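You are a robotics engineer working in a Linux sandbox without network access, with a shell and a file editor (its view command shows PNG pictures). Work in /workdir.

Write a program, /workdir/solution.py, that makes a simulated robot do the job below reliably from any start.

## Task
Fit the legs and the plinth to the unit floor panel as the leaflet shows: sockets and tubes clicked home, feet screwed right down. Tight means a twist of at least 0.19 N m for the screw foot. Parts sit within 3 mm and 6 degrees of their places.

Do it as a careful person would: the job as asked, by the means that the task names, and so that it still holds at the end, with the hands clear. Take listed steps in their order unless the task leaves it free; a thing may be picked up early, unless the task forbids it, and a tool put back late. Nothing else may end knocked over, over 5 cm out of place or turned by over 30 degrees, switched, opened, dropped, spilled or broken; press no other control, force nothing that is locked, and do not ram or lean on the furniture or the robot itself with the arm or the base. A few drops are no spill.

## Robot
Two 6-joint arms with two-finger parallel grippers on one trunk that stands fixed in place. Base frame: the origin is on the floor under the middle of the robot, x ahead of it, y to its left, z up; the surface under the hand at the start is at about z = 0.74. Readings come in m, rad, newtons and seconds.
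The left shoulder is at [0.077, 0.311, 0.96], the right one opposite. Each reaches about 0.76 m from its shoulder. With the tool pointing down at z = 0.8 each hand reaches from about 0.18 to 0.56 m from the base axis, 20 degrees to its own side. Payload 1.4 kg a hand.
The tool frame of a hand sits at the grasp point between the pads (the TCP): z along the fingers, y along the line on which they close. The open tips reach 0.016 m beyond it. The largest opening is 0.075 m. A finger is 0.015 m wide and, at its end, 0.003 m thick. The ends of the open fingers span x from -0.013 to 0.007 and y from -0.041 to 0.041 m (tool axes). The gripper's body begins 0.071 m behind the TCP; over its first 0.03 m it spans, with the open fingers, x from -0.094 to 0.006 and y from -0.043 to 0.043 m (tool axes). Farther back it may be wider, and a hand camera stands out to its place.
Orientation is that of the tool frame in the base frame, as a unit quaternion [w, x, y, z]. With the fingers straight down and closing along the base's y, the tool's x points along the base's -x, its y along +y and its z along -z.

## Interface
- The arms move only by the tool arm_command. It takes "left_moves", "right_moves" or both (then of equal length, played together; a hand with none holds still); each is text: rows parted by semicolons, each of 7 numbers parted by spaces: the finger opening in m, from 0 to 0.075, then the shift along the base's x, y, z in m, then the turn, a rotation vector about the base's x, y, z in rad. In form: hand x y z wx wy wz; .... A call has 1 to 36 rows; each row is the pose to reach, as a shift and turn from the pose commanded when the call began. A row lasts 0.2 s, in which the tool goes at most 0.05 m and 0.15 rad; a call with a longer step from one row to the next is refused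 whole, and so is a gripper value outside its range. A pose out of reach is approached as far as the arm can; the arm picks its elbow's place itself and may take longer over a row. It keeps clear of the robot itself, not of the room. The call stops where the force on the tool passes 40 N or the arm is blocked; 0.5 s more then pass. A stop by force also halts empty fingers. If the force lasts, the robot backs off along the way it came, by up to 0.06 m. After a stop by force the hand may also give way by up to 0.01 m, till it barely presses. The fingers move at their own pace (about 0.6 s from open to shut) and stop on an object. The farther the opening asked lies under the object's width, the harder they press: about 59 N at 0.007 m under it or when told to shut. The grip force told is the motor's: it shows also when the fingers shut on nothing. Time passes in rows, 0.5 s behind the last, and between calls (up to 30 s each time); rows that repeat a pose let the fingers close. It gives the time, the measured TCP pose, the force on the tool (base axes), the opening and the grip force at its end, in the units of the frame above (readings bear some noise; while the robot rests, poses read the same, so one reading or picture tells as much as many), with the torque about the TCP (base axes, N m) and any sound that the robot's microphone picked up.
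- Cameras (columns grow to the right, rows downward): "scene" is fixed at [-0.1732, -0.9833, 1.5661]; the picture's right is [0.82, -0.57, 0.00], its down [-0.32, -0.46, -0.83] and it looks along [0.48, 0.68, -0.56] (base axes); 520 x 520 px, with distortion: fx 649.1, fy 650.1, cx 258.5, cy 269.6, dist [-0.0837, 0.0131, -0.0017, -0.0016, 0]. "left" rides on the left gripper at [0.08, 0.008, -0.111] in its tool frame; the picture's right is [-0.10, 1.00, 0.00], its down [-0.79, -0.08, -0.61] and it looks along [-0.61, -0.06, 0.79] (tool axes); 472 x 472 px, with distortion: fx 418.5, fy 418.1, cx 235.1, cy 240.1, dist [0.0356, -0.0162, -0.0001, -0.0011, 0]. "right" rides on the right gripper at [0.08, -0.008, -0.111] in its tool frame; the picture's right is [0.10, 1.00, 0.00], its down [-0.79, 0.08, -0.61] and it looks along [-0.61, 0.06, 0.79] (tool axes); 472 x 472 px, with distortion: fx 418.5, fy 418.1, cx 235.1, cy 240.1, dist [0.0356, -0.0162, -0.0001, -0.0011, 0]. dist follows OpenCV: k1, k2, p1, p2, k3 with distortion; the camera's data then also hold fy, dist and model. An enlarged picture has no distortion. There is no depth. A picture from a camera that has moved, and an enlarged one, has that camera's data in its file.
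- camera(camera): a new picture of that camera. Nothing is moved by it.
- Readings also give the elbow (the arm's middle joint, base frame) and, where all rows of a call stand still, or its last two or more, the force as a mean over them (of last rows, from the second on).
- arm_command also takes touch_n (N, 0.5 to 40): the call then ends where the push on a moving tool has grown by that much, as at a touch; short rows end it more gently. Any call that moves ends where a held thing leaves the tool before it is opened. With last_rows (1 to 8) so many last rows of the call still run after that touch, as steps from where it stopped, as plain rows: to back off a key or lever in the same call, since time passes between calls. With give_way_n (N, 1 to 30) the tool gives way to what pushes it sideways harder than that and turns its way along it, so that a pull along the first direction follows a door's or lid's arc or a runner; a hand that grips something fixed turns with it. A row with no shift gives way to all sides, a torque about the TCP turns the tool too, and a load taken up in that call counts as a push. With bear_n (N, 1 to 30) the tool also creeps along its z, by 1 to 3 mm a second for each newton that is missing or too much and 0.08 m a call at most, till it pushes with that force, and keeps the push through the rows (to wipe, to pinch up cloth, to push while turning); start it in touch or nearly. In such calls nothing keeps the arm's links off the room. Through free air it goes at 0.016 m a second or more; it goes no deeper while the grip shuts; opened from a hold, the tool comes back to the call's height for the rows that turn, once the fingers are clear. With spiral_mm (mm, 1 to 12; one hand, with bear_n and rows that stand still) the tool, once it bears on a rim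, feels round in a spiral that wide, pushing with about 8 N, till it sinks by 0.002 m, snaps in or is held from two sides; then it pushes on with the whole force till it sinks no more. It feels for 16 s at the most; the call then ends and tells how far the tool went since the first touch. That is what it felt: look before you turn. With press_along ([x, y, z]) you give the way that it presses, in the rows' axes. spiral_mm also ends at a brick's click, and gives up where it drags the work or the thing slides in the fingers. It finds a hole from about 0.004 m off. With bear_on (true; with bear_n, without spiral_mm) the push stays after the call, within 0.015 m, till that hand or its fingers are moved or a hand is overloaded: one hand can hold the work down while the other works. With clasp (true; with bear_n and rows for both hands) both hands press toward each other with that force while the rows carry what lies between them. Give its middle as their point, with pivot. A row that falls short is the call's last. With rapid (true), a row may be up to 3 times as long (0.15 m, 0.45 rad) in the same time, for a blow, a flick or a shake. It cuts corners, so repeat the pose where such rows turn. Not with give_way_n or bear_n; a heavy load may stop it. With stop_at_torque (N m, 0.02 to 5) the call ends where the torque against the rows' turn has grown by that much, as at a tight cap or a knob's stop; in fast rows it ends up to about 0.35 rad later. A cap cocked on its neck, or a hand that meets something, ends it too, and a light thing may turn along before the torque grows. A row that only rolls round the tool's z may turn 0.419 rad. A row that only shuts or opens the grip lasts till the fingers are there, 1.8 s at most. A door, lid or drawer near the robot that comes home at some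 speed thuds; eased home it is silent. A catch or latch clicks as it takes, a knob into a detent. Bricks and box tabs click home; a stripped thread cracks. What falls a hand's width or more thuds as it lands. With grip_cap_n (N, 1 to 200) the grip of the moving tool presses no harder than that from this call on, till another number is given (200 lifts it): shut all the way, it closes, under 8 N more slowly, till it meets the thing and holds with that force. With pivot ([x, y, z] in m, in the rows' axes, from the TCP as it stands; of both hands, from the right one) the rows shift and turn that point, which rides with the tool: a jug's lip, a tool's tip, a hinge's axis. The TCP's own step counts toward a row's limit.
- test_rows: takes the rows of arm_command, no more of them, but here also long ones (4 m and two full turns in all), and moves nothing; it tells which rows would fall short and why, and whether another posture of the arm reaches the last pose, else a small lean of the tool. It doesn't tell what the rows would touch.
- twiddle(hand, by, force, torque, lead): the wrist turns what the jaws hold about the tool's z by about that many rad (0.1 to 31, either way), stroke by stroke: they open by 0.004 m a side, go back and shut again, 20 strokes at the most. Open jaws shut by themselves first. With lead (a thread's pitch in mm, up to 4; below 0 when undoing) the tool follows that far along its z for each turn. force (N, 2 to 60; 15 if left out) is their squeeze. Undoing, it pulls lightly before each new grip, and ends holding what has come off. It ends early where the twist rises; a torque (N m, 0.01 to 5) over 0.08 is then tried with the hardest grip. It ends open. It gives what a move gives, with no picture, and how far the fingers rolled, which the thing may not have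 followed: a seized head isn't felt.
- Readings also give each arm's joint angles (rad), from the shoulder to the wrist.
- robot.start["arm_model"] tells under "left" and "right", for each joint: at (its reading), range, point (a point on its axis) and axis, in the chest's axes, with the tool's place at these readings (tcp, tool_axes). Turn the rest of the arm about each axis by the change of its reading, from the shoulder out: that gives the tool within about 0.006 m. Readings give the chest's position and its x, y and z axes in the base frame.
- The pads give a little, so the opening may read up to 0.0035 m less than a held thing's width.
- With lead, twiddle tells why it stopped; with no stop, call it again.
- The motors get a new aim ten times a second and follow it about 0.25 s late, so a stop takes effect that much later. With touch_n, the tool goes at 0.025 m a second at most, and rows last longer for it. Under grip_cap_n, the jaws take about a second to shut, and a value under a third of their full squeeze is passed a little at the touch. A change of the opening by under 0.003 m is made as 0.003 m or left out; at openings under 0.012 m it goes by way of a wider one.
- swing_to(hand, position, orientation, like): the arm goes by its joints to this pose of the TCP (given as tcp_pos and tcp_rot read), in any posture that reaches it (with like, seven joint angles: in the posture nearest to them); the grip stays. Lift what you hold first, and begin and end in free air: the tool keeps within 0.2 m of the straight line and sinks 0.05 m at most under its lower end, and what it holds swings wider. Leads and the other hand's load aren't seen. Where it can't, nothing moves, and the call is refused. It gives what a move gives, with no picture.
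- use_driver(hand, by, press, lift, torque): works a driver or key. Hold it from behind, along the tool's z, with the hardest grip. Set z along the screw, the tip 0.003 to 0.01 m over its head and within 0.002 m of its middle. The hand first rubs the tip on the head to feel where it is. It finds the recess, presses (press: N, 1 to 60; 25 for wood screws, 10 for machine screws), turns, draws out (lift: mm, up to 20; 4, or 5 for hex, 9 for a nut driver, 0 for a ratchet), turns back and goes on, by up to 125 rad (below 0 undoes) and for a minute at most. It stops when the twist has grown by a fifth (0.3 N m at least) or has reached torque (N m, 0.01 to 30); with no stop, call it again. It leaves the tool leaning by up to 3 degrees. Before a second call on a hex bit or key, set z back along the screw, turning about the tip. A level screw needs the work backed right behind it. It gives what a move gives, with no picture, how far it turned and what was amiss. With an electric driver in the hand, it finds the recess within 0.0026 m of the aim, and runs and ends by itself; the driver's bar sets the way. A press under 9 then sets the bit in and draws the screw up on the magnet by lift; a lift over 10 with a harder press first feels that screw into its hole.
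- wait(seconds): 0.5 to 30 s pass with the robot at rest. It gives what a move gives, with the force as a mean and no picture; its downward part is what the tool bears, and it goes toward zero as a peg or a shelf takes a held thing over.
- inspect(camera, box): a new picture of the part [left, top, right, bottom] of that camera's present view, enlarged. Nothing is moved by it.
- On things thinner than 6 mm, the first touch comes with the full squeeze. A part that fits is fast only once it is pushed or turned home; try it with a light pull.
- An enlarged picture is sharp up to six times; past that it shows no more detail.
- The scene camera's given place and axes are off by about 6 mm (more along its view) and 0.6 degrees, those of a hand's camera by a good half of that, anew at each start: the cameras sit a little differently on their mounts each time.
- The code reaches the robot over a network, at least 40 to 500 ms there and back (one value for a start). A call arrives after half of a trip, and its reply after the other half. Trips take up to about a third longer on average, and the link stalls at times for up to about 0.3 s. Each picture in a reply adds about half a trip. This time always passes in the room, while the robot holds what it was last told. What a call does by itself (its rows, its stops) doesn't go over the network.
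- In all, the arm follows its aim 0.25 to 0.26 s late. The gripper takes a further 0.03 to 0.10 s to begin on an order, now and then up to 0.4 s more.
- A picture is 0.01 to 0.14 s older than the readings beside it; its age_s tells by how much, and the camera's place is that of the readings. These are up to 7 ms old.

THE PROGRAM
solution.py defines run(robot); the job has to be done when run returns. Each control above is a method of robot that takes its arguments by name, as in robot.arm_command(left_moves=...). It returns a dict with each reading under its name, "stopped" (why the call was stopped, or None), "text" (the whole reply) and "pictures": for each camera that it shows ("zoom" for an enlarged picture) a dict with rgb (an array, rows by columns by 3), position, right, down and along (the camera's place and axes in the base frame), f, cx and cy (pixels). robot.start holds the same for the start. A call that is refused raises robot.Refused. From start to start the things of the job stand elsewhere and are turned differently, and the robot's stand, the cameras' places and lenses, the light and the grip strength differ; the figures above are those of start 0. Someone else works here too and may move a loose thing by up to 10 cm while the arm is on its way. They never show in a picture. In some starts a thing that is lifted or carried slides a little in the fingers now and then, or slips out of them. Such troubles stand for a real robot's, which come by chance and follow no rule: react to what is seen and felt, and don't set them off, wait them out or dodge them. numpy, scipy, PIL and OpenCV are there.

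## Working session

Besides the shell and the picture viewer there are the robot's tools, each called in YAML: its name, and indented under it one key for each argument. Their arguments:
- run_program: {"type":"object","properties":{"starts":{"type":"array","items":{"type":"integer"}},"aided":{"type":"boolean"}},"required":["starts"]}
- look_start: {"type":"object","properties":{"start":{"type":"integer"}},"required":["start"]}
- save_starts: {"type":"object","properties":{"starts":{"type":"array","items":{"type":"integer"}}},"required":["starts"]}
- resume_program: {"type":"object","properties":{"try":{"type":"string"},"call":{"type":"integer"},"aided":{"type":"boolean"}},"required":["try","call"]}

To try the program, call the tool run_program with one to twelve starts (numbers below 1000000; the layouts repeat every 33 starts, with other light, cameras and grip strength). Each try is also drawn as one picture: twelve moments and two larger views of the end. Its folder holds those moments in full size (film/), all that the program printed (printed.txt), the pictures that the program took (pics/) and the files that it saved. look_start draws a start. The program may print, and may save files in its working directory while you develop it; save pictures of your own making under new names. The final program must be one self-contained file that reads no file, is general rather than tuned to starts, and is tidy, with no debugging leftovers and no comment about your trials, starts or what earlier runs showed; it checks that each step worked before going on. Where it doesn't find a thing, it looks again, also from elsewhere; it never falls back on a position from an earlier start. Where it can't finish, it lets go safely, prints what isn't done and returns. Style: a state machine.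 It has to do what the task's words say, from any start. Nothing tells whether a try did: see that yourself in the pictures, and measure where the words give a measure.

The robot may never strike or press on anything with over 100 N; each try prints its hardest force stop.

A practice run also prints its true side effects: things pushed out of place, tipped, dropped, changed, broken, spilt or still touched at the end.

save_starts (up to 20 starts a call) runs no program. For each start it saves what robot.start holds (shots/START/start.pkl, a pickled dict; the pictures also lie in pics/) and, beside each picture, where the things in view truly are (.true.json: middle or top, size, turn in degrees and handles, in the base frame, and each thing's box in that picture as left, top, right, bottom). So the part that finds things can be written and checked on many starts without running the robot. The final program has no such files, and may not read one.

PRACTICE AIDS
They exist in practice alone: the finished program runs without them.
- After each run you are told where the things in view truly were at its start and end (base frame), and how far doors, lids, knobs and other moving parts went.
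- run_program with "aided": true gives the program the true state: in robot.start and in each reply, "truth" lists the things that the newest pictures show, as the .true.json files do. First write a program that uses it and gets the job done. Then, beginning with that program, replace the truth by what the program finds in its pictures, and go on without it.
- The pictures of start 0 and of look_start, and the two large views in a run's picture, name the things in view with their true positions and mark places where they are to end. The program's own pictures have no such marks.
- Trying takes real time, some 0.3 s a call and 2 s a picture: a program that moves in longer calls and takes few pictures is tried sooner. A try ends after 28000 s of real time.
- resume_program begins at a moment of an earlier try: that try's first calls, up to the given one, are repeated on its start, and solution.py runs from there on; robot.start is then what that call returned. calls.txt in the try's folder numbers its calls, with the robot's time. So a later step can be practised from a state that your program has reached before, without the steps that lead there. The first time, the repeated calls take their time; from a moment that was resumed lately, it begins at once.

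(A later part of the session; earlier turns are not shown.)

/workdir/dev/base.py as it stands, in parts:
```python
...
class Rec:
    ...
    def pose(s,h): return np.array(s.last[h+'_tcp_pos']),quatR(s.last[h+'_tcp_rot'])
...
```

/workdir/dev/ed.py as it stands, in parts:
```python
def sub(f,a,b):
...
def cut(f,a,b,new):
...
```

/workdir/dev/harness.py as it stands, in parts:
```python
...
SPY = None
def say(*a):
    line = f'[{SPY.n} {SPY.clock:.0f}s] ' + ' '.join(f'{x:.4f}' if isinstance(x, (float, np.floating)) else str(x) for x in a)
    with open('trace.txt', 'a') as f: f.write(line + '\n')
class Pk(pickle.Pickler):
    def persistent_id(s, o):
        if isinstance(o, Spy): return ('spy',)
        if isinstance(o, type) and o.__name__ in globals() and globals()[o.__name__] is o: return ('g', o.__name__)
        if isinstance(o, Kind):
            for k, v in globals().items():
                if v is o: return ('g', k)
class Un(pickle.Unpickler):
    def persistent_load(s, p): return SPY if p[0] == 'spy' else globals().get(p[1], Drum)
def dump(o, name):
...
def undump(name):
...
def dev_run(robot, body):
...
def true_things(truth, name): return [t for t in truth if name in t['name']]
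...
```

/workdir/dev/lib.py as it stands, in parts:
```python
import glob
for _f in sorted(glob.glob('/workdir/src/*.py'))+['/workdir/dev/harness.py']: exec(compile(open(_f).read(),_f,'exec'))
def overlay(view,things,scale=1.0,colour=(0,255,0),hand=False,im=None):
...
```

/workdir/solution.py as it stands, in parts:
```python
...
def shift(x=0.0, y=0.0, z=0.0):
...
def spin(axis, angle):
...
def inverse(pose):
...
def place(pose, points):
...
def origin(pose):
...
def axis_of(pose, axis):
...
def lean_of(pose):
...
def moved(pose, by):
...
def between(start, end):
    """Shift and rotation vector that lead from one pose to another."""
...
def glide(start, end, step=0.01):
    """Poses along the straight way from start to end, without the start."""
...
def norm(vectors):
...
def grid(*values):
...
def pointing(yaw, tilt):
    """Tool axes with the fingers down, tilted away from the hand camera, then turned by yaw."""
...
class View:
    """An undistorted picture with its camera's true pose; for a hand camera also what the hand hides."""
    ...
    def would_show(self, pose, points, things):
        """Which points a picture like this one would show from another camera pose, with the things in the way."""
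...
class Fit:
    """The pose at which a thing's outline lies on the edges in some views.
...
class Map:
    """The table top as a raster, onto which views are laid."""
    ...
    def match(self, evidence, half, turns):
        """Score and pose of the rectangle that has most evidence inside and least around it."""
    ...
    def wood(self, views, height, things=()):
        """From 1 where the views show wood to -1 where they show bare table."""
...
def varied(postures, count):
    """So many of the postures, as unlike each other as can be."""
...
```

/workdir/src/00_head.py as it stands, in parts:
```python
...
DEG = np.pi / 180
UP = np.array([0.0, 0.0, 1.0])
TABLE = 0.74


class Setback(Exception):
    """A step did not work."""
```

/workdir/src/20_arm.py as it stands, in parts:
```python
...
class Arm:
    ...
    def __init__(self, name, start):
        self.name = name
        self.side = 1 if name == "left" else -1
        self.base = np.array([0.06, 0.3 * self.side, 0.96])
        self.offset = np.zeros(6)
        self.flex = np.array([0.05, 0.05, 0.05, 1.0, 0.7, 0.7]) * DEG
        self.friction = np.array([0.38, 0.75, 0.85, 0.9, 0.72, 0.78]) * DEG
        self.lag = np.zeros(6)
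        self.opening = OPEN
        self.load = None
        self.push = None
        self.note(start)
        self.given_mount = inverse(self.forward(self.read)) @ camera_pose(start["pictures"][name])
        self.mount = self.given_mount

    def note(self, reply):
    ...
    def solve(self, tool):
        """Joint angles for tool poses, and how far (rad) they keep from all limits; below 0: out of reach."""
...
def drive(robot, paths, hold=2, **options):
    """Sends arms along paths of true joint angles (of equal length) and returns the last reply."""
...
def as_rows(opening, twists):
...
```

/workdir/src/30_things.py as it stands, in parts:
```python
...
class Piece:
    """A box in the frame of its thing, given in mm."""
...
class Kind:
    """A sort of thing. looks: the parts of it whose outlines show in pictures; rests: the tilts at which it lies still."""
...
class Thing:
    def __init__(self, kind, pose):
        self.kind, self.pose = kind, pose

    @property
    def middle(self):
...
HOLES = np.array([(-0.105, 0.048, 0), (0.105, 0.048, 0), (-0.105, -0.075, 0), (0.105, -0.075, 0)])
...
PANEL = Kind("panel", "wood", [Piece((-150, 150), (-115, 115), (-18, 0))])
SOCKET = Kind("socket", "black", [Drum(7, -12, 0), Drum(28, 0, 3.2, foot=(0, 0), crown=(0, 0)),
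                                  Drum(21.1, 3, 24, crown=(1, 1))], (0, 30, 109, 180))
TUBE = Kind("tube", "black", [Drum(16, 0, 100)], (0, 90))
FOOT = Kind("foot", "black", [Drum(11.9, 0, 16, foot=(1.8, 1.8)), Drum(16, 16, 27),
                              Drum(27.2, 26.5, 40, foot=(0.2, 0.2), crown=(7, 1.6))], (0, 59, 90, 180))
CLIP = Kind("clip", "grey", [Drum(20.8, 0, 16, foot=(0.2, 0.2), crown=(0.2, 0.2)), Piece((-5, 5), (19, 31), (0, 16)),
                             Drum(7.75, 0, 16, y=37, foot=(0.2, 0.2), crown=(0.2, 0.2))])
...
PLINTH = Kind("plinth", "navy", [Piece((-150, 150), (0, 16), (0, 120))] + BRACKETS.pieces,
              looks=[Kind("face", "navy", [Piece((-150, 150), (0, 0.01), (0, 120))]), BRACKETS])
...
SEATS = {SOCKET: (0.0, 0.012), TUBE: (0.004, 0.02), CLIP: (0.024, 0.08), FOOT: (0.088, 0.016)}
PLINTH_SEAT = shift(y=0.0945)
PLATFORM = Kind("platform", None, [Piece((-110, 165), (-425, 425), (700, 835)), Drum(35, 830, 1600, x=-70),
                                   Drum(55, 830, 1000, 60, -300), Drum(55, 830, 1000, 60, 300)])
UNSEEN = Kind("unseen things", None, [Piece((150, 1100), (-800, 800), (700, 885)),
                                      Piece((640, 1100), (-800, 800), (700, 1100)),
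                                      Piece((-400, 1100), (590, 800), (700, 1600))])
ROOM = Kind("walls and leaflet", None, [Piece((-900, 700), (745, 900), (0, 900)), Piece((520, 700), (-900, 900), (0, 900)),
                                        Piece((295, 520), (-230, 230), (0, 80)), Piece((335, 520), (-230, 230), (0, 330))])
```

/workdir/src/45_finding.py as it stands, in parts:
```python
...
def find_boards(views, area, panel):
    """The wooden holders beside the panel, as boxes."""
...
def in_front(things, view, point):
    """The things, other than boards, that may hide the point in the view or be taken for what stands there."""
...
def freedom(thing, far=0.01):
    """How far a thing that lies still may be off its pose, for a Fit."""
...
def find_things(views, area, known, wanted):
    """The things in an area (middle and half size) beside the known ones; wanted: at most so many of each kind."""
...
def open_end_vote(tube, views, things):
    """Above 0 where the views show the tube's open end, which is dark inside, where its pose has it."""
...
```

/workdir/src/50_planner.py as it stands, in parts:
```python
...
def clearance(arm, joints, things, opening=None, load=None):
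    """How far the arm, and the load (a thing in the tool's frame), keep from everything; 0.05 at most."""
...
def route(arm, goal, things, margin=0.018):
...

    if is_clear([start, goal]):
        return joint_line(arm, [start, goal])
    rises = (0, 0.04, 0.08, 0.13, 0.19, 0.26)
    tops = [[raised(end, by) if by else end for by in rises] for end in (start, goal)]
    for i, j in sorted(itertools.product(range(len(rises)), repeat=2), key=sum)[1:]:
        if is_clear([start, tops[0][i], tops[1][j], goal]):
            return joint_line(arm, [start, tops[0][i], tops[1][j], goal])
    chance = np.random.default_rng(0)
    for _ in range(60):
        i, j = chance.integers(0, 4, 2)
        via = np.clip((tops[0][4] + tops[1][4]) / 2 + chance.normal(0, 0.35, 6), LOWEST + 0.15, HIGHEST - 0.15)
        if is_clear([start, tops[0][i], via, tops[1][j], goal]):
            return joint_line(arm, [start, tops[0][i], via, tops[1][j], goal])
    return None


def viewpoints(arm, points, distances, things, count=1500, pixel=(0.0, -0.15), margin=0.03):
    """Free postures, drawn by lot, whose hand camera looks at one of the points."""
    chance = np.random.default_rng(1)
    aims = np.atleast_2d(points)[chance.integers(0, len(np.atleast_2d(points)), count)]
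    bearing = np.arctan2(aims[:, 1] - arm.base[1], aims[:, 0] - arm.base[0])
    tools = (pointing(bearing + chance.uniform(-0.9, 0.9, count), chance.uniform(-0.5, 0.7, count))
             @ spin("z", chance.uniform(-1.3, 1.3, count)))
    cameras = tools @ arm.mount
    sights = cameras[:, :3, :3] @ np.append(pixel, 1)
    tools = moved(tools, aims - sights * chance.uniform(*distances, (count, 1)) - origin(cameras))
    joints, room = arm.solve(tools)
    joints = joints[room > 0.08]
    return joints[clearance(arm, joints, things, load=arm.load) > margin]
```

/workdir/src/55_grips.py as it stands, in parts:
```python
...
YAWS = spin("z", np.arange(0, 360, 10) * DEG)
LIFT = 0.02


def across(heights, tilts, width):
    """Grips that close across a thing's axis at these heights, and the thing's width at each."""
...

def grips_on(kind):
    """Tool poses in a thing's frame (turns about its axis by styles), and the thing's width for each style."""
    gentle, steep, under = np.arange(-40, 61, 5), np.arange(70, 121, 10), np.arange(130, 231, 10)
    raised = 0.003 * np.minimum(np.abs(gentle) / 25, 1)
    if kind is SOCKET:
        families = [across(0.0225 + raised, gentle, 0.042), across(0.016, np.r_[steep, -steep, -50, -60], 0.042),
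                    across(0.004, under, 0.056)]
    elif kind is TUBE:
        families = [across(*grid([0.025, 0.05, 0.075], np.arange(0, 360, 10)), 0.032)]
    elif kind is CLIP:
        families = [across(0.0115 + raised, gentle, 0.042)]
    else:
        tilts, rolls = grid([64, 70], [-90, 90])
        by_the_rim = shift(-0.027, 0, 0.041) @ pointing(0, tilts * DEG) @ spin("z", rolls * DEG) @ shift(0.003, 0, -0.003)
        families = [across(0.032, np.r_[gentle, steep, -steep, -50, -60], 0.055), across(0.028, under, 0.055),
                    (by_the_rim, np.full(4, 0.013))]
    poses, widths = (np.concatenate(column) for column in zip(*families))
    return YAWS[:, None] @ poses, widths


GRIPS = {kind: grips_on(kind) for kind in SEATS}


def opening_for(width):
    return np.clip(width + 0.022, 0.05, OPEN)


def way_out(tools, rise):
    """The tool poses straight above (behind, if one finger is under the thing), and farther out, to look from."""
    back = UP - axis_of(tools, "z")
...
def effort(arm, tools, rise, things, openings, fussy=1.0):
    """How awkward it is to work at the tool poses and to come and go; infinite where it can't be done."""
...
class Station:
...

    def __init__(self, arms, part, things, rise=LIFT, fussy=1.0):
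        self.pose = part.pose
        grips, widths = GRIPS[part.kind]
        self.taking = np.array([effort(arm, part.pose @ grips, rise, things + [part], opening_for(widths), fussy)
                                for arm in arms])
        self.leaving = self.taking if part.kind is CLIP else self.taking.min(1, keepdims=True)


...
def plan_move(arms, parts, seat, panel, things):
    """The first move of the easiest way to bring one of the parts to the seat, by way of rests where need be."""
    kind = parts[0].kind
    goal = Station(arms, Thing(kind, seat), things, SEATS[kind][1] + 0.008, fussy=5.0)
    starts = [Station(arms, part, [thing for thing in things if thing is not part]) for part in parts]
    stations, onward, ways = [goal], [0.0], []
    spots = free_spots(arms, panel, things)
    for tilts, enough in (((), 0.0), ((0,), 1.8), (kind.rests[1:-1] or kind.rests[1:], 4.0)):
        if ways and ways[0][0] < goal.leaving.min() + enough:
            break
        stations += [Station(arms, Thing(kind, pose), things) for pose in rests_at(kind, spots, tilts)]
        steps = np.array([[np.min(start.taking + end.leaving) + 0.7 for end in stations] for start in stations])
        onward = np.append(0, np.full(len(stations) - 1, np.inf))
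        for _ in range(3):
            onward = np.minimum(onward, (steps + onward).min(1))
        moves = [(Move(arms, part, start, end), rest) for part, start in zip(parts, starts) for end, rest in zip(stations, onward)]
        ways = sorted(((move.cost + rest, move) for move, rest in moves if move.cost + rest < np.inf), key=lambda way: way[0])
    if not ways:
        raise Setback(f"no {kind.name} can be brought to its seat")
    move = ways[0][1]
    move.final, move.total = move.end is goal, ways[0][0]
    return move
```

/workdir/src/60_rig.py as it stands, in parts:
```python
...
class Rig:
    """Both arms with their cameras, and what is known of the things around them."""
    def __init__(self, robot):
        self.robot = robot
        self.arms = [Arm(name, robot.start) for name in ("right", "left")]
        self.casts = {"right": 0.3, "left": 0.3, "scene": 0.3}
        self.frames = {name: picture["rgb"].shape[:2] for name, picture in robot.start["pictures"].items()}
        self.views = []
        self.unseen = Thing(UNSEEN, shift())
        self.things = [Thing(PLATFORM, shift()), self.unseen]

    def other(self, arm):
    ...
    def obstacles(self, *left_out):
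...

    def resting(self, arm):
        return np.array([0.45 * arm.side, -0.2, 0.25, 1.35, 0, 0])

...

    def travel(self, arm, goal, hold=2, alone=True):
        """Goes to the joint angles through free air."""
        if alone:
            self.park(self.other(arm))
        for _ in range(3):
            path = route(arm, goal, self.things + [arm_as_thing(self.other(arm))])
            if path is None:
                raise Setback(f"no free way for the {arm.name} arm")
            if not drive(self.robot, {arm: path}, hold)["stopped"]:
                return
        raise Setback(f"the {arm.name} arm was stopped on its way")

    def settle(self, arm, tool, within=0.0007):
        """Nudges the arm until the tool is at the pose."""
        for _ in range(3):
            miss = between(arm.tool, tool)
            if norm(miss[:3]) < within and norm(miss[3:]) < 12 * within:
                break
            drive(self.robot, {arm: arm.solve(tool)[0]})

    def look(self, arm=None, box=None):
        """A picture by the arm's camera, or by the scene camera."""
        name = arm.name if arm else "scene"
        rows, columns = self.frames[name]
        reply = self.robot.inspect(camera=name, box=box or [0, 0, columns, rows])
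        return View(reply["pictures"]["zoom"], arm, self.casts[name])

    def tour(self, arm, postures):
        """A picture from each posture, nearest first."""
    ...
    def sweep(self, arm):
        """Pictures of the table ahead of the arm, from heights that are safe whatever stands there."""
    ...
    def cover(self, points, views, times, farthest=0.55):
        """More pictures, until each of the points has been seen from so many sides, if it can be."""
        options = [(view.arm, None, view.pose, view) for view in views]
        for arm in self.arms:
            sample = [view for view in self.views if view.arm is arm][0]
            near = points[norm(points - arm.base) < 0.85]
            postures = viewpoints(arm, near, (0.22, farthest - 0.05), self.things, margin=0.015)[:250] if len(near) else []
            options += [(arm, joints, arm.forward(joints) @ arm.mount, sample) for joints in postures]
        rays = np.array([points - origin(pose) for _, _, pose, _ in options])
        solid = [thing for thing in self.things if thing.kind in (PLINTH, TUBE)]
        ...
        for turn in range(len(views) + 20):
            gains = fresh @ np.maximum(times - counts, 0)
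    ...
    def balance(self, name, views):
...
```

```bash
cd /workdir; df -h /workdir | tail -1; cat > /tmp/e.py <<'E'
exec(open('/workdir/dev/ed.py').read())
cut('55_grips.py','def grips_on','def opening_for','''def grips_on(kind):
    """Tool poses in a thing's frame (turns about its axis by styles); for each style the thing's width there, and the
    style in which it is held once the fingers have shut."""
    gentle, steep, under = np.arange(-40, 61, 5), np.arange(70, 121, 10), np.arange(130, 231, 10)
    raised = 0.003 * np.minimum(np.abs(gentle) / 25, 1)
    if kind is SOCKET:
        families = [across(0.0225 + raised, gentle, 0.042), across(0.016, np.r_[steep, -steep, -50, -60], 0.042),
                    across(0.004, under, 0.056)]
    elif kind is TUBE:
        families = [across(*grid([0.025, 0.05, 0.075], np.arange(0, 360, 10)), 0.032)]
    elif kind is CLIP:
        families = [across(0.0115 + raised, gentle, 0.042)]
    else:
        tilts, rolls = grid([64, 70, 90], [-90, 90])
        by_the_rim = (shift(-0.027, 0, np.where(tilts < 90, 0.041, 0.033)) @ pointing(0, tilts * DEG)
                      @ spin("z", rolls * DEG) @ shift(0.003, 0, np.where(tilts < 90, -0.003, -0.007)))
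        families = [across(0.032, np.r_[gentle, steep, -steep, -50, -60], 0.055), across(0.028, under, 0.055),
                    (by_the_rim, np.full(6, 0.013))]
    poses, widths = (np.concatenate(column) for column in zip(*families))
    held = np.arange(len(widths))
    if kind is FOOT:
        held[-6:] = np.tile(held[-2:], 3)
    return YAWS[:, None] @ poses, widths, held


GRIPS = {kind: grips_on(kind) for kind in SEATS}


''')
sub('55_grips.py','''        grips, widths = GRIPS[part.kind]
        self.taking''','''        grips, widths, held = GRIPS[part.kind]
        self.taking''')
sub('55_grips.py','''self.taking.min(1, keepdims=True)''','''self.taking.min(1, keepdims=True)[..., held]''')
sub('55_grips.py','''        grips, widths = GRIPS[part.kind]
        self.cost, self.arm, self.grip, self.width = costs.min(), arms[hand], grips[turn, style], widths[style]
        self.part, self.end = part, end''','''        grips, widths, held = GRIPS[part.kind]
        self.grip, self.hold, self.width = grips[turn, style], grips[turn, held[style]], widths[style]
        self.cost, self.arm, self.part, self.goal, self.final = costs.min(), arms[hand], part, end.pose, end.final''')
sub('55_grips.py','''    def __init__(self, arms, part, things, rise=LIFT, fussy=1.0):
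        self.pose = part.pose
''','''    def __init__(self, arms, part, things, final=False):
        self.pose, self.final = part.pose, final
        rise, fussy = (SEATS[part.kind][1] + HOVER, FUSSY) if final else (LIFT, 1.0)
''')
sub('55_grips.py','LIFT = 0.02\n','LIFT = 0.02\nHOVER = 0.008\nFUSSY = 5.0\n')
sub('55_grips.py','things, SEATS[kind][1] + 0.008, fussy=5.0)','things, final=True)')
sub('55_grips.py','''    move = ways[0][1]
    move.final, move.total = move.end is goal, ways[0][0]
    return move''','''    return ways[0][1]''')
sub('50_planner.py','''    chance = np.random.default_rng(0)
''','')
sub('50_planner.py','''    chance = np.random.default_rng(1)
''','')
s=open('/workdir/src/50_planner.py').read().replace('chance.','CHANCE.'); open('/workdir/src/50_planner.py','w').write(s)
sub('00_head.py','TABLE = 0.74\n','TABLE = 0.74\nCHANCE = np.random.default_rng(0)\n')
sub('20_arm.py','''        self.load = None
''','''        self.load, self.held_width = None, 0.0
''')
sub('30_things.py','''    def __init__(self, kind, pose):
        self.kind, self.pose = kind, pose
''','''    def __init__(self, kind, pose):
        self.kind, self.pose = kind, pose
        self.seat = None
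''')
# ---- rig
sub('60_rig.py','''        self.views = []
        self.unseen = Thing(UNSEEN, shift())
        self.things = [Thing(PLATFORM, shift()), self.unseen]
''','''        self.latest = {}
        self.panel = None
        self.things = [Thing(PLATFORM, shift())]
''')
sub('60_rig.py','''    def resting(self, arm):''','''    def loose(self, kind):
        return [thing for thing in self.things if thing.kind is kind and thing.seat is None]

    def fitted(self, kind=None, hole=None):
        return [thing for thing in self.things if thing.seat and kind in (None, thing.kind) and hole in (None, thing.seat[1])]

    def seat(self, kind, hole):
        return self.panel.pose @ (PLINTH_SEAT if kind is PLINTH else shift(*HOLES[hole] + SEATS[kind][0] * UP))

    def place_panel(self, pose):
        """Takes a new pose of the panel, and with it of all that is fitted to it."""
        change = pose @ inverse(self.panel.pose)
        for thing in [self.panel] + self.fitted():
            thing.pose = change @ thing.pose

    def resting(self, arm):''')
sub('60_rig.py','''            if not drive(self.robot, {arm: path}, hold)["stopped"]:''','''            if not self.move({arm: path}, hold)["stopped"]:''')
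sub('60_rig.py','''    def travel(self, arm, goal, hold=2, alone=True):''','''    def move(self, paths, hold=2, **options):
        reply = drive(self.robot, paths, hold, **options)
        for arm in paths:
            if arm.load and arm.width < arm.held_width - 0.005:
                where, arm.load = origin(arm.tool), None
                raise Setback(f"a part slipped out of the {arm.name} hand", where)
        return reply

    def slide(self, arm, *tools, step=0.012, hold=2):
        """Goes straight from pose to pose."""
        path = np.vstack([glide(start, end, step) for start, end in zip((arm.tool,) + tools, tools)])
        return self.move({arm: arm.solve(path)[0]}, hold)

    def set_jaws(self, openings, **options):
        for arm, opening in openings.items():
            arm.opening = opening
        reply = self.robot.arm_command(**{arm.name + "_moves": as_rows(arm.opening, np.zeros((1, 6))) for arm in openings},
                                       **options)
        for arm in openings:
            arm.note(reply)

    def travel(self, arm, goal, hold=2, alone=True):''')
sub('60_rig.py','drive(self.robot, {arm: arm.solve(tool)[0]})','self.move({arm: arm.solve(tool)[0]})')
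sub('60_rig.py','''        return View(reply["pictures"]["zoom"], arm, self.casts[name])''','''        self.latest[name] = View(reply["pictures"]["zoom"], arm, self.casts[name])
        return self.latest[name]''')
sub('60_rig.py','''            sample = [view for view in self.views if view.arm is arm][0]
''','''            sample = self.latest[arm.name]
''')
sub('00_head.py','''    """A step did not work."""''','''    """A step did not work; where: the place at which things are no longer as they were believed to be."""

    def __init__(self, why, where=None):
        super().__init__(why)
        self.where = where''')
cut('30_things.py','UNSEEN = ','ROOM = ','''UNSEEN = Kind("unseen things", None, [Piece((150, 1100), (-800, 800), (700, 885)), Piece((640, 1100), (-800, 800), (700, 1100))])
UNSEEN_WALL = Kind("unseen wall", None, [Piece((-400, 1100), (590, 800), (700, 1600))])
''')
E
python3 /tmp/e.py
cat > src/70_handling.py <<'E'
# ---------------------------------------------------------------- taking, leaving and seating a part

def relocate(rig, view, part):
    """Takes the part's pose from a close view."""
    others = in_front(rig.obstacles(part), view, part.middle)
    fit = Fit([view], part.kind, part.pose, freedom(part), (24, 16, 10, 6, 3, 2), others)
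    say("  relocate", part.kind.name, (between(part.pose, fit.pose) * 1e3).round(0), fit.matched, round(fit.share, 2))  # dev
    keep("relocate", view, [Thing(part.kind, fit.pose)])  # dev
    if fit.share < 0.5:
        raise Setback(f"the {part.kind.name} is not where it was", part.middle)
    part.pose = fit.pose


def sight_load(rig, arm):
    """Takes a picture, and from it how the load sits in the fingers."""
    view, load = rig.look(arm), arm.load
    others = [thing for thing in rig.things if thing.kind.tone == load.kind.tone]
    start = view.tool @ load.pose
    fits = [Fit([view], load.kind, start, [far] * 3 + [10 * far] * 3, reaches, pivot=origin(view.tool))
            for far, reaches in ((0.002, (8, 4, 2, 2)), (0.005, (24, 16, 10, 6, 3, 2)))]
    fit = max(fits, key=lambda fit: fit.matched + 10 * (fit is fits[0]))
    say("  in hand", (between(start, fit.pose) * 1e3).round(1), fit.matched, round(fit.share, 2), fit is fits[0])  # dev
    keep("hand", view, [Thing(load.kind, fit.pose)])  # dev
    if fit.share > 0.3:
        load.pose = inverse(view.tool) @ fit.pose
    return view


def take(rig, move):
    arm, part = move.arm, move.part
    arm.opening = opening_for(move.width)
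    rig.travel(arm, arm.solve(way_out(part.pose @ move.grip, LIFT)[1])[0])
    relocate(rig, rig.look(arm), part)
    tool = part.pose @ move.grip
    rig.slide(arm, way_out(tool, LIFT)[0], tool)
    rig.settle(arm, tool, 0.002)
    arm.push = np.zeros(6)
    rig.set_jaws({arm: 0.0})
    say("  shut", round(arm.width, 4), (between(arm.tool, tool) * 1e3).round(1), arm.force)  # dev
    if not move.width - 0.005 < arm.width < move.width + 0.004:
        let_go(rig, arm, opening_for(move.width), LIFT)
        raise Setback(f"the {part.kind.name} was missed", part.middle)
    held = inverse(arm.tool) @ tool @ inverse(move.hold)
    held[1, 3] = inverse(move.hold)[1, 3]
    arm.load, arm.held_width = Thing(part.kind, held), arm.width
    rig.things.remove(part)
    risen, out = way_out(arm.tool, LIFT + 0.005)
    rig.slide(arm, risen, hold=0)
    arm.push = None
    rig.slide(arm, out)
    sight_load(rig, arm)


def let_go(rig, arm, opening, rise):
    """Opens the fingers and draws the hand clear."""
    arm.load = None
    rig.set_jaws({arm: opening})
    arm.push = None
    rig.slide(arm, *way_out(arm.tool, rise))


def best_tool(rig, arm, pose, rise, fussy):
    """The easiest tool pose that puts the load at the pose, or at any turn of it about its axis if it is round."""
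    tools = pose @ YAWS[:1 if arm.load.kind is CLIP else None] @ inverse(arm.load.pose)
    costs = effort(arm, tools, rise, rig.things, opening_for(arm.held_width), fussy)
    if costs.min() == np.inf:
        raise Setback(f"the {arm.load.kind.name} sits badly in the fingers")
    return tools[np.argmin(costs)]


def set_down(rig, arm, rest):
    """Leaves the load at a pose in which it rests."""
    tool = best_tool(rig, arm, rest, LIFT, 1.0)
    part = Thing(arm.load.kind, tool @ arm.load.pose)
    rig.travel(arm, arm.solve(way_out(tool, LIFT)[1])[0])
    sight_load(rig, arm)
    tool = part.pose @ inverse(arm.load.pose)
    rig.slide(arm, moved(tool, LIFT * UP), moved(tool, 0.008 * UP), hold=0)
    arm.push = np.zeros(6)
    rig.slide(arm, moved(tool, -0.003 * UP), step=0.004)
    say("  down", (between(tool, arm.tool) * 1e3).round(1), arm.force)  # dev
    part.pose = moved(part.pose, (origin(arm.tool @ arm.load.pose) - origin(part.pose)) * (1, 1, 0))
    let_go(rig, arm, opening_for(arm.held_width), LIFT)
    rig.things.append(part)
    return part


class Search:
    """Where a hole may be, given the places at which a pin did not go in."""

    def __init__(self, spread, capture):
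        self.places = np.stack(np.meshgrid(*[np.arange(-18, 19) * 0.0005] * 2, indexing="ij"), -1)
        self.odds = np.exp(-0.5 * (norm(self.places) / spread) ** 2) + 0.01
        self.capture, self.drift = capture, np.zeros(2)

    def aim(self):
        """Where to send the pin next, allowing for how it has strayed so far."""
        self.wish = self.places.reshape(-1, 2)[np.argmax(cv2.GaussianBlur(self.odds, (0, 0), 3))]
        return self.wish - self.drift

    def missed(self, at):
        self.odds *= 1 - 0.9 * np.exp(-(norm(self.places - at) / self.capture) ** 4)
        self.drift += 0.3 * (at - self.wish)


def sight_seat(rig, arm, hole):
    """Looks at the load and at what it is to go into. Returns the seat as this camera sees it."""
    kind = arm.load.kind
    view = sight_load(rig, arm)
    load = Thing(kind, view.tool @ arm.load.pose)
    fit = Fit([view], PANEL, rig.panel.pose, [0.008, 0.008, 0.002, 0.003, 0.003, 0.02], (24, 12, 8, 5, 3, 2),
              [load] + rig.fitted(), pivot=origin(rig.seat(SOCKET, hole)))
    say("  panel", (between(rig.panel.pose, fit.pose) * 1e3).round(1), fit.matched, round(fit.share, 2), (fit.doubt[:3] * 1e3).round(1))  # dev
    keep("panel", view, [Thing(PANEL, fit.pose)])  # dev
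    seen = fit.share > 0.45
    if seen:
        rig.place_panel(fit.pose)
    seat = rig.seat(kind, hole)
    if kind is not SOCKET:
        base = rig.fitted(SOCKET if kind is TUBE else TUBE, hole)[0]
        fit = Fit([view], base.kind, base.pose, [0.004, 0.004, 0.001, 0.003, 0.003, 0], (16, 8, 4, 2, 2),
                  [load] + [thing for thing in rig.fitted() if thing.seat[1] != hole])
        say("  base", (between(base.pose, fit.pose) * 1e3).round(1), fit.matched, round(fit.share, 2), (fit.doubt[:3] * 1e3).round(1))  # dev
        keep("base", view, [Thing(base.kind, fit.pose)])  # dev
        if fit.share > 0.3:
            mouth = shift(z=0.1 * (kind is not TUBE))
            seat, seen = moved(seat, origin(fit.pose @ mouth) - origin(base.pose @ mouth)), True
    if not seen:
        raise Setback("the panel is not where it was", origin(rig.panel.pose))
    return seat


def approach(rig, arm, hole):
    """Brings the load to where its camera sees the seat. Returns the tool pose with the load home."""
    kind, rise = arm.load.kind, SEATS[arm.load.kind][1] + HOVER
    seat = rig.seat(kind, hole)
    tool = best_tool(rig, arm, seat, rise, FUSSY)
    turn = inverse(seat) @ tool @ arm.load.pose
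    mouth = place(moved(seat, SEATS[kind][1] * UP) @ YAWS[::3], np.array([[0.009 if kind is SOCKET else 0.02, 0, 0]]))[:, 0]
    toward = axis_of(tool, "x") * (1, 1, 0) / norm(axis_of(tool, "x")[:2])
    options = []
    for back, up in itertools.product((0, 0.02, 0.04, 0.06), (0.012, 0.03)):
        hover = moved(tool, (rise + up) * UP + back * toward)
        joints, room = arm.solve(hover)
        if room > 0.02 and clearance(arm, joints, rig.things, load=arm.load) > 0.008:
            shown = rig.latest[arm.name].would_show(hover @ arm.mount, mouth, [Thing(kind, hover @ arm.load.pose)])
            options.append((shown.mean() - 5 * (back + up), hover))
    hover = max(options, key=lambda option: option[0])[1] if options else way_out(tool, rise)[1]
    say("  approach tilt", round(lean_of(tool @ spin("x", np.pi)) / DEG), (origin(hover) - origin(tool)).round(3))  # dev
    rig.travel(arm, arm.solve(hover)[0])
    return sight_seat(rig, arm, hole) @ turn @ inverse(arm.load.pose)


def feel_in(rig, arm, tool):
    """Dabs the load on the rim until it sinks in. Returns the tool pose with the load home."""
    depth, search = SEATS[arm.load.kind][1], Search(0.002, 0.0016)
    home = origin(tool @ arm.load.pose)
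    rig.slide(arm, moved(tool, (depth + HOVER + 0.01) * UP), hold=0)
    for _ in range(24):
        above = moved(tool, np.append(search.aim(), depth + HOVER))
        rig.slide(arm, above, step=0.01)
        arm.push = np.zeros(6)
        rig.slide(arm, moved(above, -(HOVER + 0.01) * UP), step=0.004)
        miss = origin(arm.tool @ arm.load.pose) - home
        say("  peck", (search.wish * 1e3).round(1), (miss[:2] * 1e3).round(1), "sunk", round((depth - miss[2]) * 1e3, 1), arm.force)  # dev
        if depth - miss[2] > 0.0055:
            return moved(tool, miss * (1, 1, 0))
        search.missed(miss[:2])
        rig.slide(arm, moved(tool, np.append(miss[:2], depth + HOVER)), step=0.005, hold=0)
        arm.push = None
    raise Setback(f"the {arm.load.kind.name} did not go in")


def press(rig, arm, tool, force):
    """Pushes the load straight down. Returns whether something clicked."""
    arm.push = np.r_[-force * UP, np.cross(origin(tool @ arm.load.pose) - origin(tool), -force * UP)]
    reply = rig.move({arm: arm.solve(tool)[0]})
    say("  press", force, ((origin(arm.tool @ arm.load.pose) - origin(tool @ arm.load.pose)) * 1e3).round(1), "lean", round(lean_of(arm.tool @ arm.load.pose) / DEG, 1), arm.force)  # dev
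    return "snap" in reply["text"] or "click" in reply["text"]


def click_home(rig, arm, tool):
    rig.slide(arm, tool, step=0.005)
    clicked = any(press(rig, arm, tool, force) for force in (10, 16, 21, 25, 29, 33))
    press(rig, arm, tool, 0)
    return clicked
E
cat > src/90_job.py <<'E'
# ---------------------------------------------------------------- the job

STEPS = [(kind, hole) for kind, count in ((SOCKET, 4), (TUBE, 4), (CLIP, 2), (FOOT, 4), (PLINTH, 1)) for hole in range(count)]


class Job:
    """A state machine: each state is a method that returns the name of the next."""

    def __init__(self, robot):
        self.rig = Rig(robot)
        self.state = "calibrate"
        self.move = self.step = self.doubtful = None
        self.views, self.setbacks = [], 0

    def advance(self):
        try:
            self.state = getattr(self, self.state)()
        except Setback as setback:
            print(f"{self.state}: {setback}")
            say("SETBACK", self.state, setback)  # dev
            self.doubtful, self.setbacks = setback.where, self.setbacks + 1
            self.state = "recover" if self.setbacks < MOST_SETBACKS else "finish"

    def calibrate(self):
        rig, unseen = self.rig, [Thing(UNSEEN, shift()), Thing(UNSEEN_WALL, shift())]
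        rig.things += unseen
        for arm in rig.arms:
            arm.opening = 0.012
            views = rig.sweep(arm)
            rig.balance(arm.name, views)
            self.views += views
        table = Map(0.005, TABLE + 0.018)
        panel = moved(table.match(table.wood(self.views), PANEL.pieces[0].half[:2], np.arange(0, 180, 4) * DEG)[1], table.height * UP)
        points = origin(panel) + np.column_stack(grid((-0.03, 0.02), (-0.05, 0, 0.05), [0]))
        for arm in rig.arms[::-1]:
            self.views += rig.tour(arm, varied(viewpoints(arm, points, (0.26, 0.42), rig.things, 3000, margin=0.012), 12))
        rig.panel = Thing(PANEL, calibrate(rig.arms, self.views, panel)[0])
        rig.things = rig.obstacles(*unseen) + [rig.panel, Thing(ROOM, shift(*origin(rig.panel.pose)[:2], TABLE))]
        self.table = (origin(rig.panel.pose)[:2] + (0.07, 0), (0.27, 0.64))
        return "survey"

    def survey(self):
        rig, unseen = self.rig, Thing(UNSEEN, shift())
        area = self.table if self.doubtful is None else (self.doubtful[:2], (0.15, 0.15))
        spots = Map(0.04, TABLE + 0.018, area[0], np.array(area[1]) - 0.02).points.reshape(-1, 3)
        rig.things.append(unseen)
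        views = self.views + rig.cover(spots, self.views, 4)
        rig.things = [thing for thing in rig.obstacles(unseen) if thing.seat or thing.kind.tone in (None, "wood")
                      or np.any(np.abs(thing.middle[:2] - area[0]) > np.array(area[1]) - 0.03)]
        if not any(thing.kind.name == "holder" for thing in rig.things):
            rig.things += find_boards(views, area, rig.panel.pose)
        wanted = {kind: sum(step[0] is kind for step in STEPS) - sum(thing.kind is kind for thing in rig.things) for kind, _ in STEPS}
        found = find_things(views, area, rig.things, wanted)
        for tube in (thing for thing in found if thing.kind is TUBE):
            vote = open_end_vote(tube, views, [thing for thing in found if thing is not tube])
            say("  tube", tube.middle.round(2), round(vote, 1))  # dev
            if vote < 0:
                tube.pose = tube.pose @ shift(z=0.1) @ spin("x", np.pi)
        say("survey", len(views), [(thing.kind.name, round(lean_of(thing.pose) / DEG)) for thing in found])  # dev
        rig.things += found
        self.views, self.doubtful = [], None
        return "choose"

    def choose(self):
        rig = self.rig
        steps = [step for step in STEPS if not rig.fitted(*step)]
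        if not steps:
            return "finish"
        self.step = kind, hole = steps[0]
        if not rig.loose(kind):
            raise Setback(f"no {kind.name} is in sight")
        if kind is PLINTH:
            return "finish"
        self.move = plan_move(rig.arms, rig.loose(kind), rig.seat(kind, hole), rig.panel.pose, rig.things)
        say("MOVE", kind.name, hole, self.move.arm.name, self.move.part.middle.round(2), "final" if self.move.final else ("rest", origin(self.move.goal).round(2), round(lean_of(self.move.goal) / DEG)), round(self.move.cost, 1))  # dev
        return "take"

    def take(self):
        take(self.rig, self.move)
        return "insert" if self.move.final else "set_down"

    def set_down(self):
        set_down(self.rig, self.move.arm, self.move.goal)
        return "choose"

    def insert(self):
        rig, arm, (kind, hole) = self.rig, self.move.arm, self.step
        tool = feel_in(rig, arm, approach(rig, arm, hole))
        if kind is CLIP:
            rig.slide(arm, moved(tool, -0.003 * UP), step=0.008)
            say("  clip", (between(tool, arm.tool) * 1e3).round(1), arm.force)  # dev
        elif not click_home(rig, arm, tool):
            say("  NO CLICK")  # dev
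        part = Thing(kind, rig.seat(kind, hole))
        let_go(rig, arm, opening_for(arm.held_width), SEATS[kind][1] + HOVER)
        part.seat = self.step
        rig.things.append(part)
        verdict(rig, arm, part)  # dev
        return "choose"

    def recover(self):
        return "finish"

    def finish(self):
        return "done"


MOST_SETBACKS = 1


def run(robot):
    job = Job(robot)
    while job.state != "done":
        job.advance()
E
cat > dev/build.sh <<'E'
#!/bin/bash
# usage: build.sh final | build.sh [experiment.py ...]   (env CK=checkpoint, STOP=python expr)
cd /workdir
if [ "$1" = final ]; then python3 - <<'P'
import glob
t='\n\n'.join(open(f).read() for f in sorted(glob.glob('src/*.py')))
open('solution.py','w').write(''.join(l for l in t.splitlines(True) if not l.rstrip().endswith('# dev')))
P
else (for f in src/*.py; do cat $f; echo; done; cat dev/harness.py; echo "CK='$CK'; STOP='''${STOP:-False}'''; KEEP=${KEEP:-True}"; for f in "$@"; do cat dev/$f; done) > solution.py; fi
python3 -m py_compile solution.py
E
python3 - <<'E'
s=open('/workdir/dev/harness.py').read()
s=s.replace('''        if isinstance(o, Spy): return ('spy',)
''','''        if isinstance(o, Spy): return ('spy',)
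        if isinstance(o, np.ndarray) and o.dtype == np.uint8 and o.size > 1e5:
            import hashlib; h = hashlib.md5(o.tobytes()).hexdigest(); f = f'/workdir/cache/{h}.png'
            if not os.path.exists(f): cv2.imwrite(f, o)
            return ('im', f)
''').replace("return SPY if p[0] == 'spy' else","return SPY if p[0] == 'spy' else cv2.imread(p[1], -1) if p[0] == 'im' else")
s=s.replace("    line = f'[{SPY.n} {SPY.clock:.0f}s] '","    if SPY is None: return print(*a)\n    line = f'[{SPY.n} {SPY.clock:.0f}s] '")
s+='''
KEEP = False
def keep(name, view, things):
    if SPY is not None and KEEP: dump((view, things), f'v_{SPY.n:04d}_{name}.pkl')
def verdict(rig, arm, part):
    if not SPY.truth: return
    rig.look(arm); tp = true_things(SPY.truth, 'panel')
    if tp: SPY.tp = tp[0]
    tp = getattr(SPY, 'tp', None)
    if tp is None: return
    P = shift(*tp['centre'][:2], 0.758) @ spin('z', tp['yaw'] * DEG); want = place(inverse(rig.panel.pose), part.middle[None])[0]
    c = [(norm(place(inverse(P), np.array([t['centre']]))[0] - want), t) for t in SPY.truth if part.kind.name in t['name']]
    if c:
        t = min(c, key=lambda a: a[0])[1]; say('  TRUE', t['name'], ((place(inverse(P), np.array([t['centre']]))[0] - want) * 1e3).round(1), 'yaw', round(t['yaw'] - tp['yaw']), 'tilt', t['tilt'], 'panel', tp['centre'][:2], tp['yaw'])
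def job_body(robot):
    if CK:
        job, robot.n0 = undump('/workdir/runs/' + CK)
    else: job = Job(robot)
    while job.state != 'done':
        if job.state in ('choose', 'survey', 'screw', 'hang') or job.state == 'insert' and job.step[0] is FOOT: dump((job, robot.n), f'ck_{robot.n:04d}_{job.state}.pkl')
        if eval(STOP): break
        job.advance()
def run(robot): dev_run(robot, job_body)
'''
open('/workdir/dev/harness.py','w').write(s)
E
mkdir -p cache; cat > dev/tr.sh <<'E'
#!/bin/bash
# tr.sh [run folder prefix] [grep pattern]: print traces
cd /workdir/runs; p=${1:-$(ls | tail -1 | cut -c1-3)}
for d in ${p}*; do echo "== $d"; grep -E "${2:-.}" $d/trace.txt | cut -c1-${W:-170}; done
E
chmod +x dev/tr.sh; STOP='job.state=="insert" and job.step[0] is FOOT' dev/build.sh
```

```text
/dev/vda        252G  2.3G   79G   3% /
```

run_program:
  starts: [0]
  aided: true

```text
start 0: the program ran to its end; ended at 943 s after 547 calls; force stops 0; side effects: leg foot2 is still touched; picture: runs/022_start0/film.png
truly, at the start (base frame, m): unit floor panel middle [0.501, -0.015, 0.749], turned -88.0 degrees; plinth clip middle [0.542, 0.445, 0.748], turned -51.0 degrees; plinth clip middle [0.399, -0.47, 0.748], turned 49.0 degrees; short navy plinth middle [0.702, -0.009, 0.805], turned -85.0 degrees; leg socket middle [0.483, 0.308, 0.768], turned -93.0 degrees; leg tube middle [0.37, 0.21, 0.756], turned 180.0 degrees; screw foot middle [0.657, 0.243, 0.76], turned 87.0 degrees; leg socket middle [0.472, -0.235, 0.768], turned -90.0 degrees; leg tube middle [0.346, -0.135, 0.756], turned -103.0 degrees; screw foot middle [0.539, -0.442, 0.76], turned -22.0 degrees; leg socket middle [0.479, 0.22, 0.768], turned -93.0 degrees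; leg tube middle [0.369, 0.306, 0.756], turned -60.0 degrees; screw foot middle [0.35, 0.388, 0.76], turned -84.0 degrees; leg socket middle [0.472, -0.323, 0.768], turned -90.0 degrees; leg tube middle [0.352, -0.299, 0.756], turned -131.0 degrees; screw foot middle [0.651, -0.26, 0.76], turned -146.0 degrees
truly, at the end (base frame, m): unit floor panel middle [0.501, -0.015, 0.749], turned -88.0 degrees; plinth clip middle [0.557, 0.092, 0.79], turned -89.0 degrees; short navy plinth middle [0.702, -0.009, 0.805], turned -85.0 degrees; leg socket middle [0.545, 0.091, 0.764], turned -112.0 degrees; leg tube middle [0.43, -0.123, 0.813], turned 142.0 degrees; screw foot middle [0.657, 0.243, 0.76], turned 87.0 degrees; leg socket middle [0.552, -0.119, 0.764], turned -80.0 degrees; leg tube middle [0.545, 0.091, 0.813], turned -111.0 degrees; screw foot middle [0.539, -0.442, 0.76], turned -22.0 degrees; leg socket middle [0.423, 0.087, 0.764], turned -111.0 degrees; leg tube middle [0.423, 0.087, 0.813], turned -138.0 degrees; screw foot middle [0.342, 0.387, 0.826], turned -84.0 degrees; leg socket middle [0.43, -0.123, 0.764], turned -69.0 degrees; leg tube middle [0.552, -0.119, 0.813], turned -159.0 degrees; screw foot middle [0.651, -0.26, 0.76], turned -146.0 degrees; leg parts holder middle [0.525, 0.262, 0.751], turned -93.0 degrees
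```

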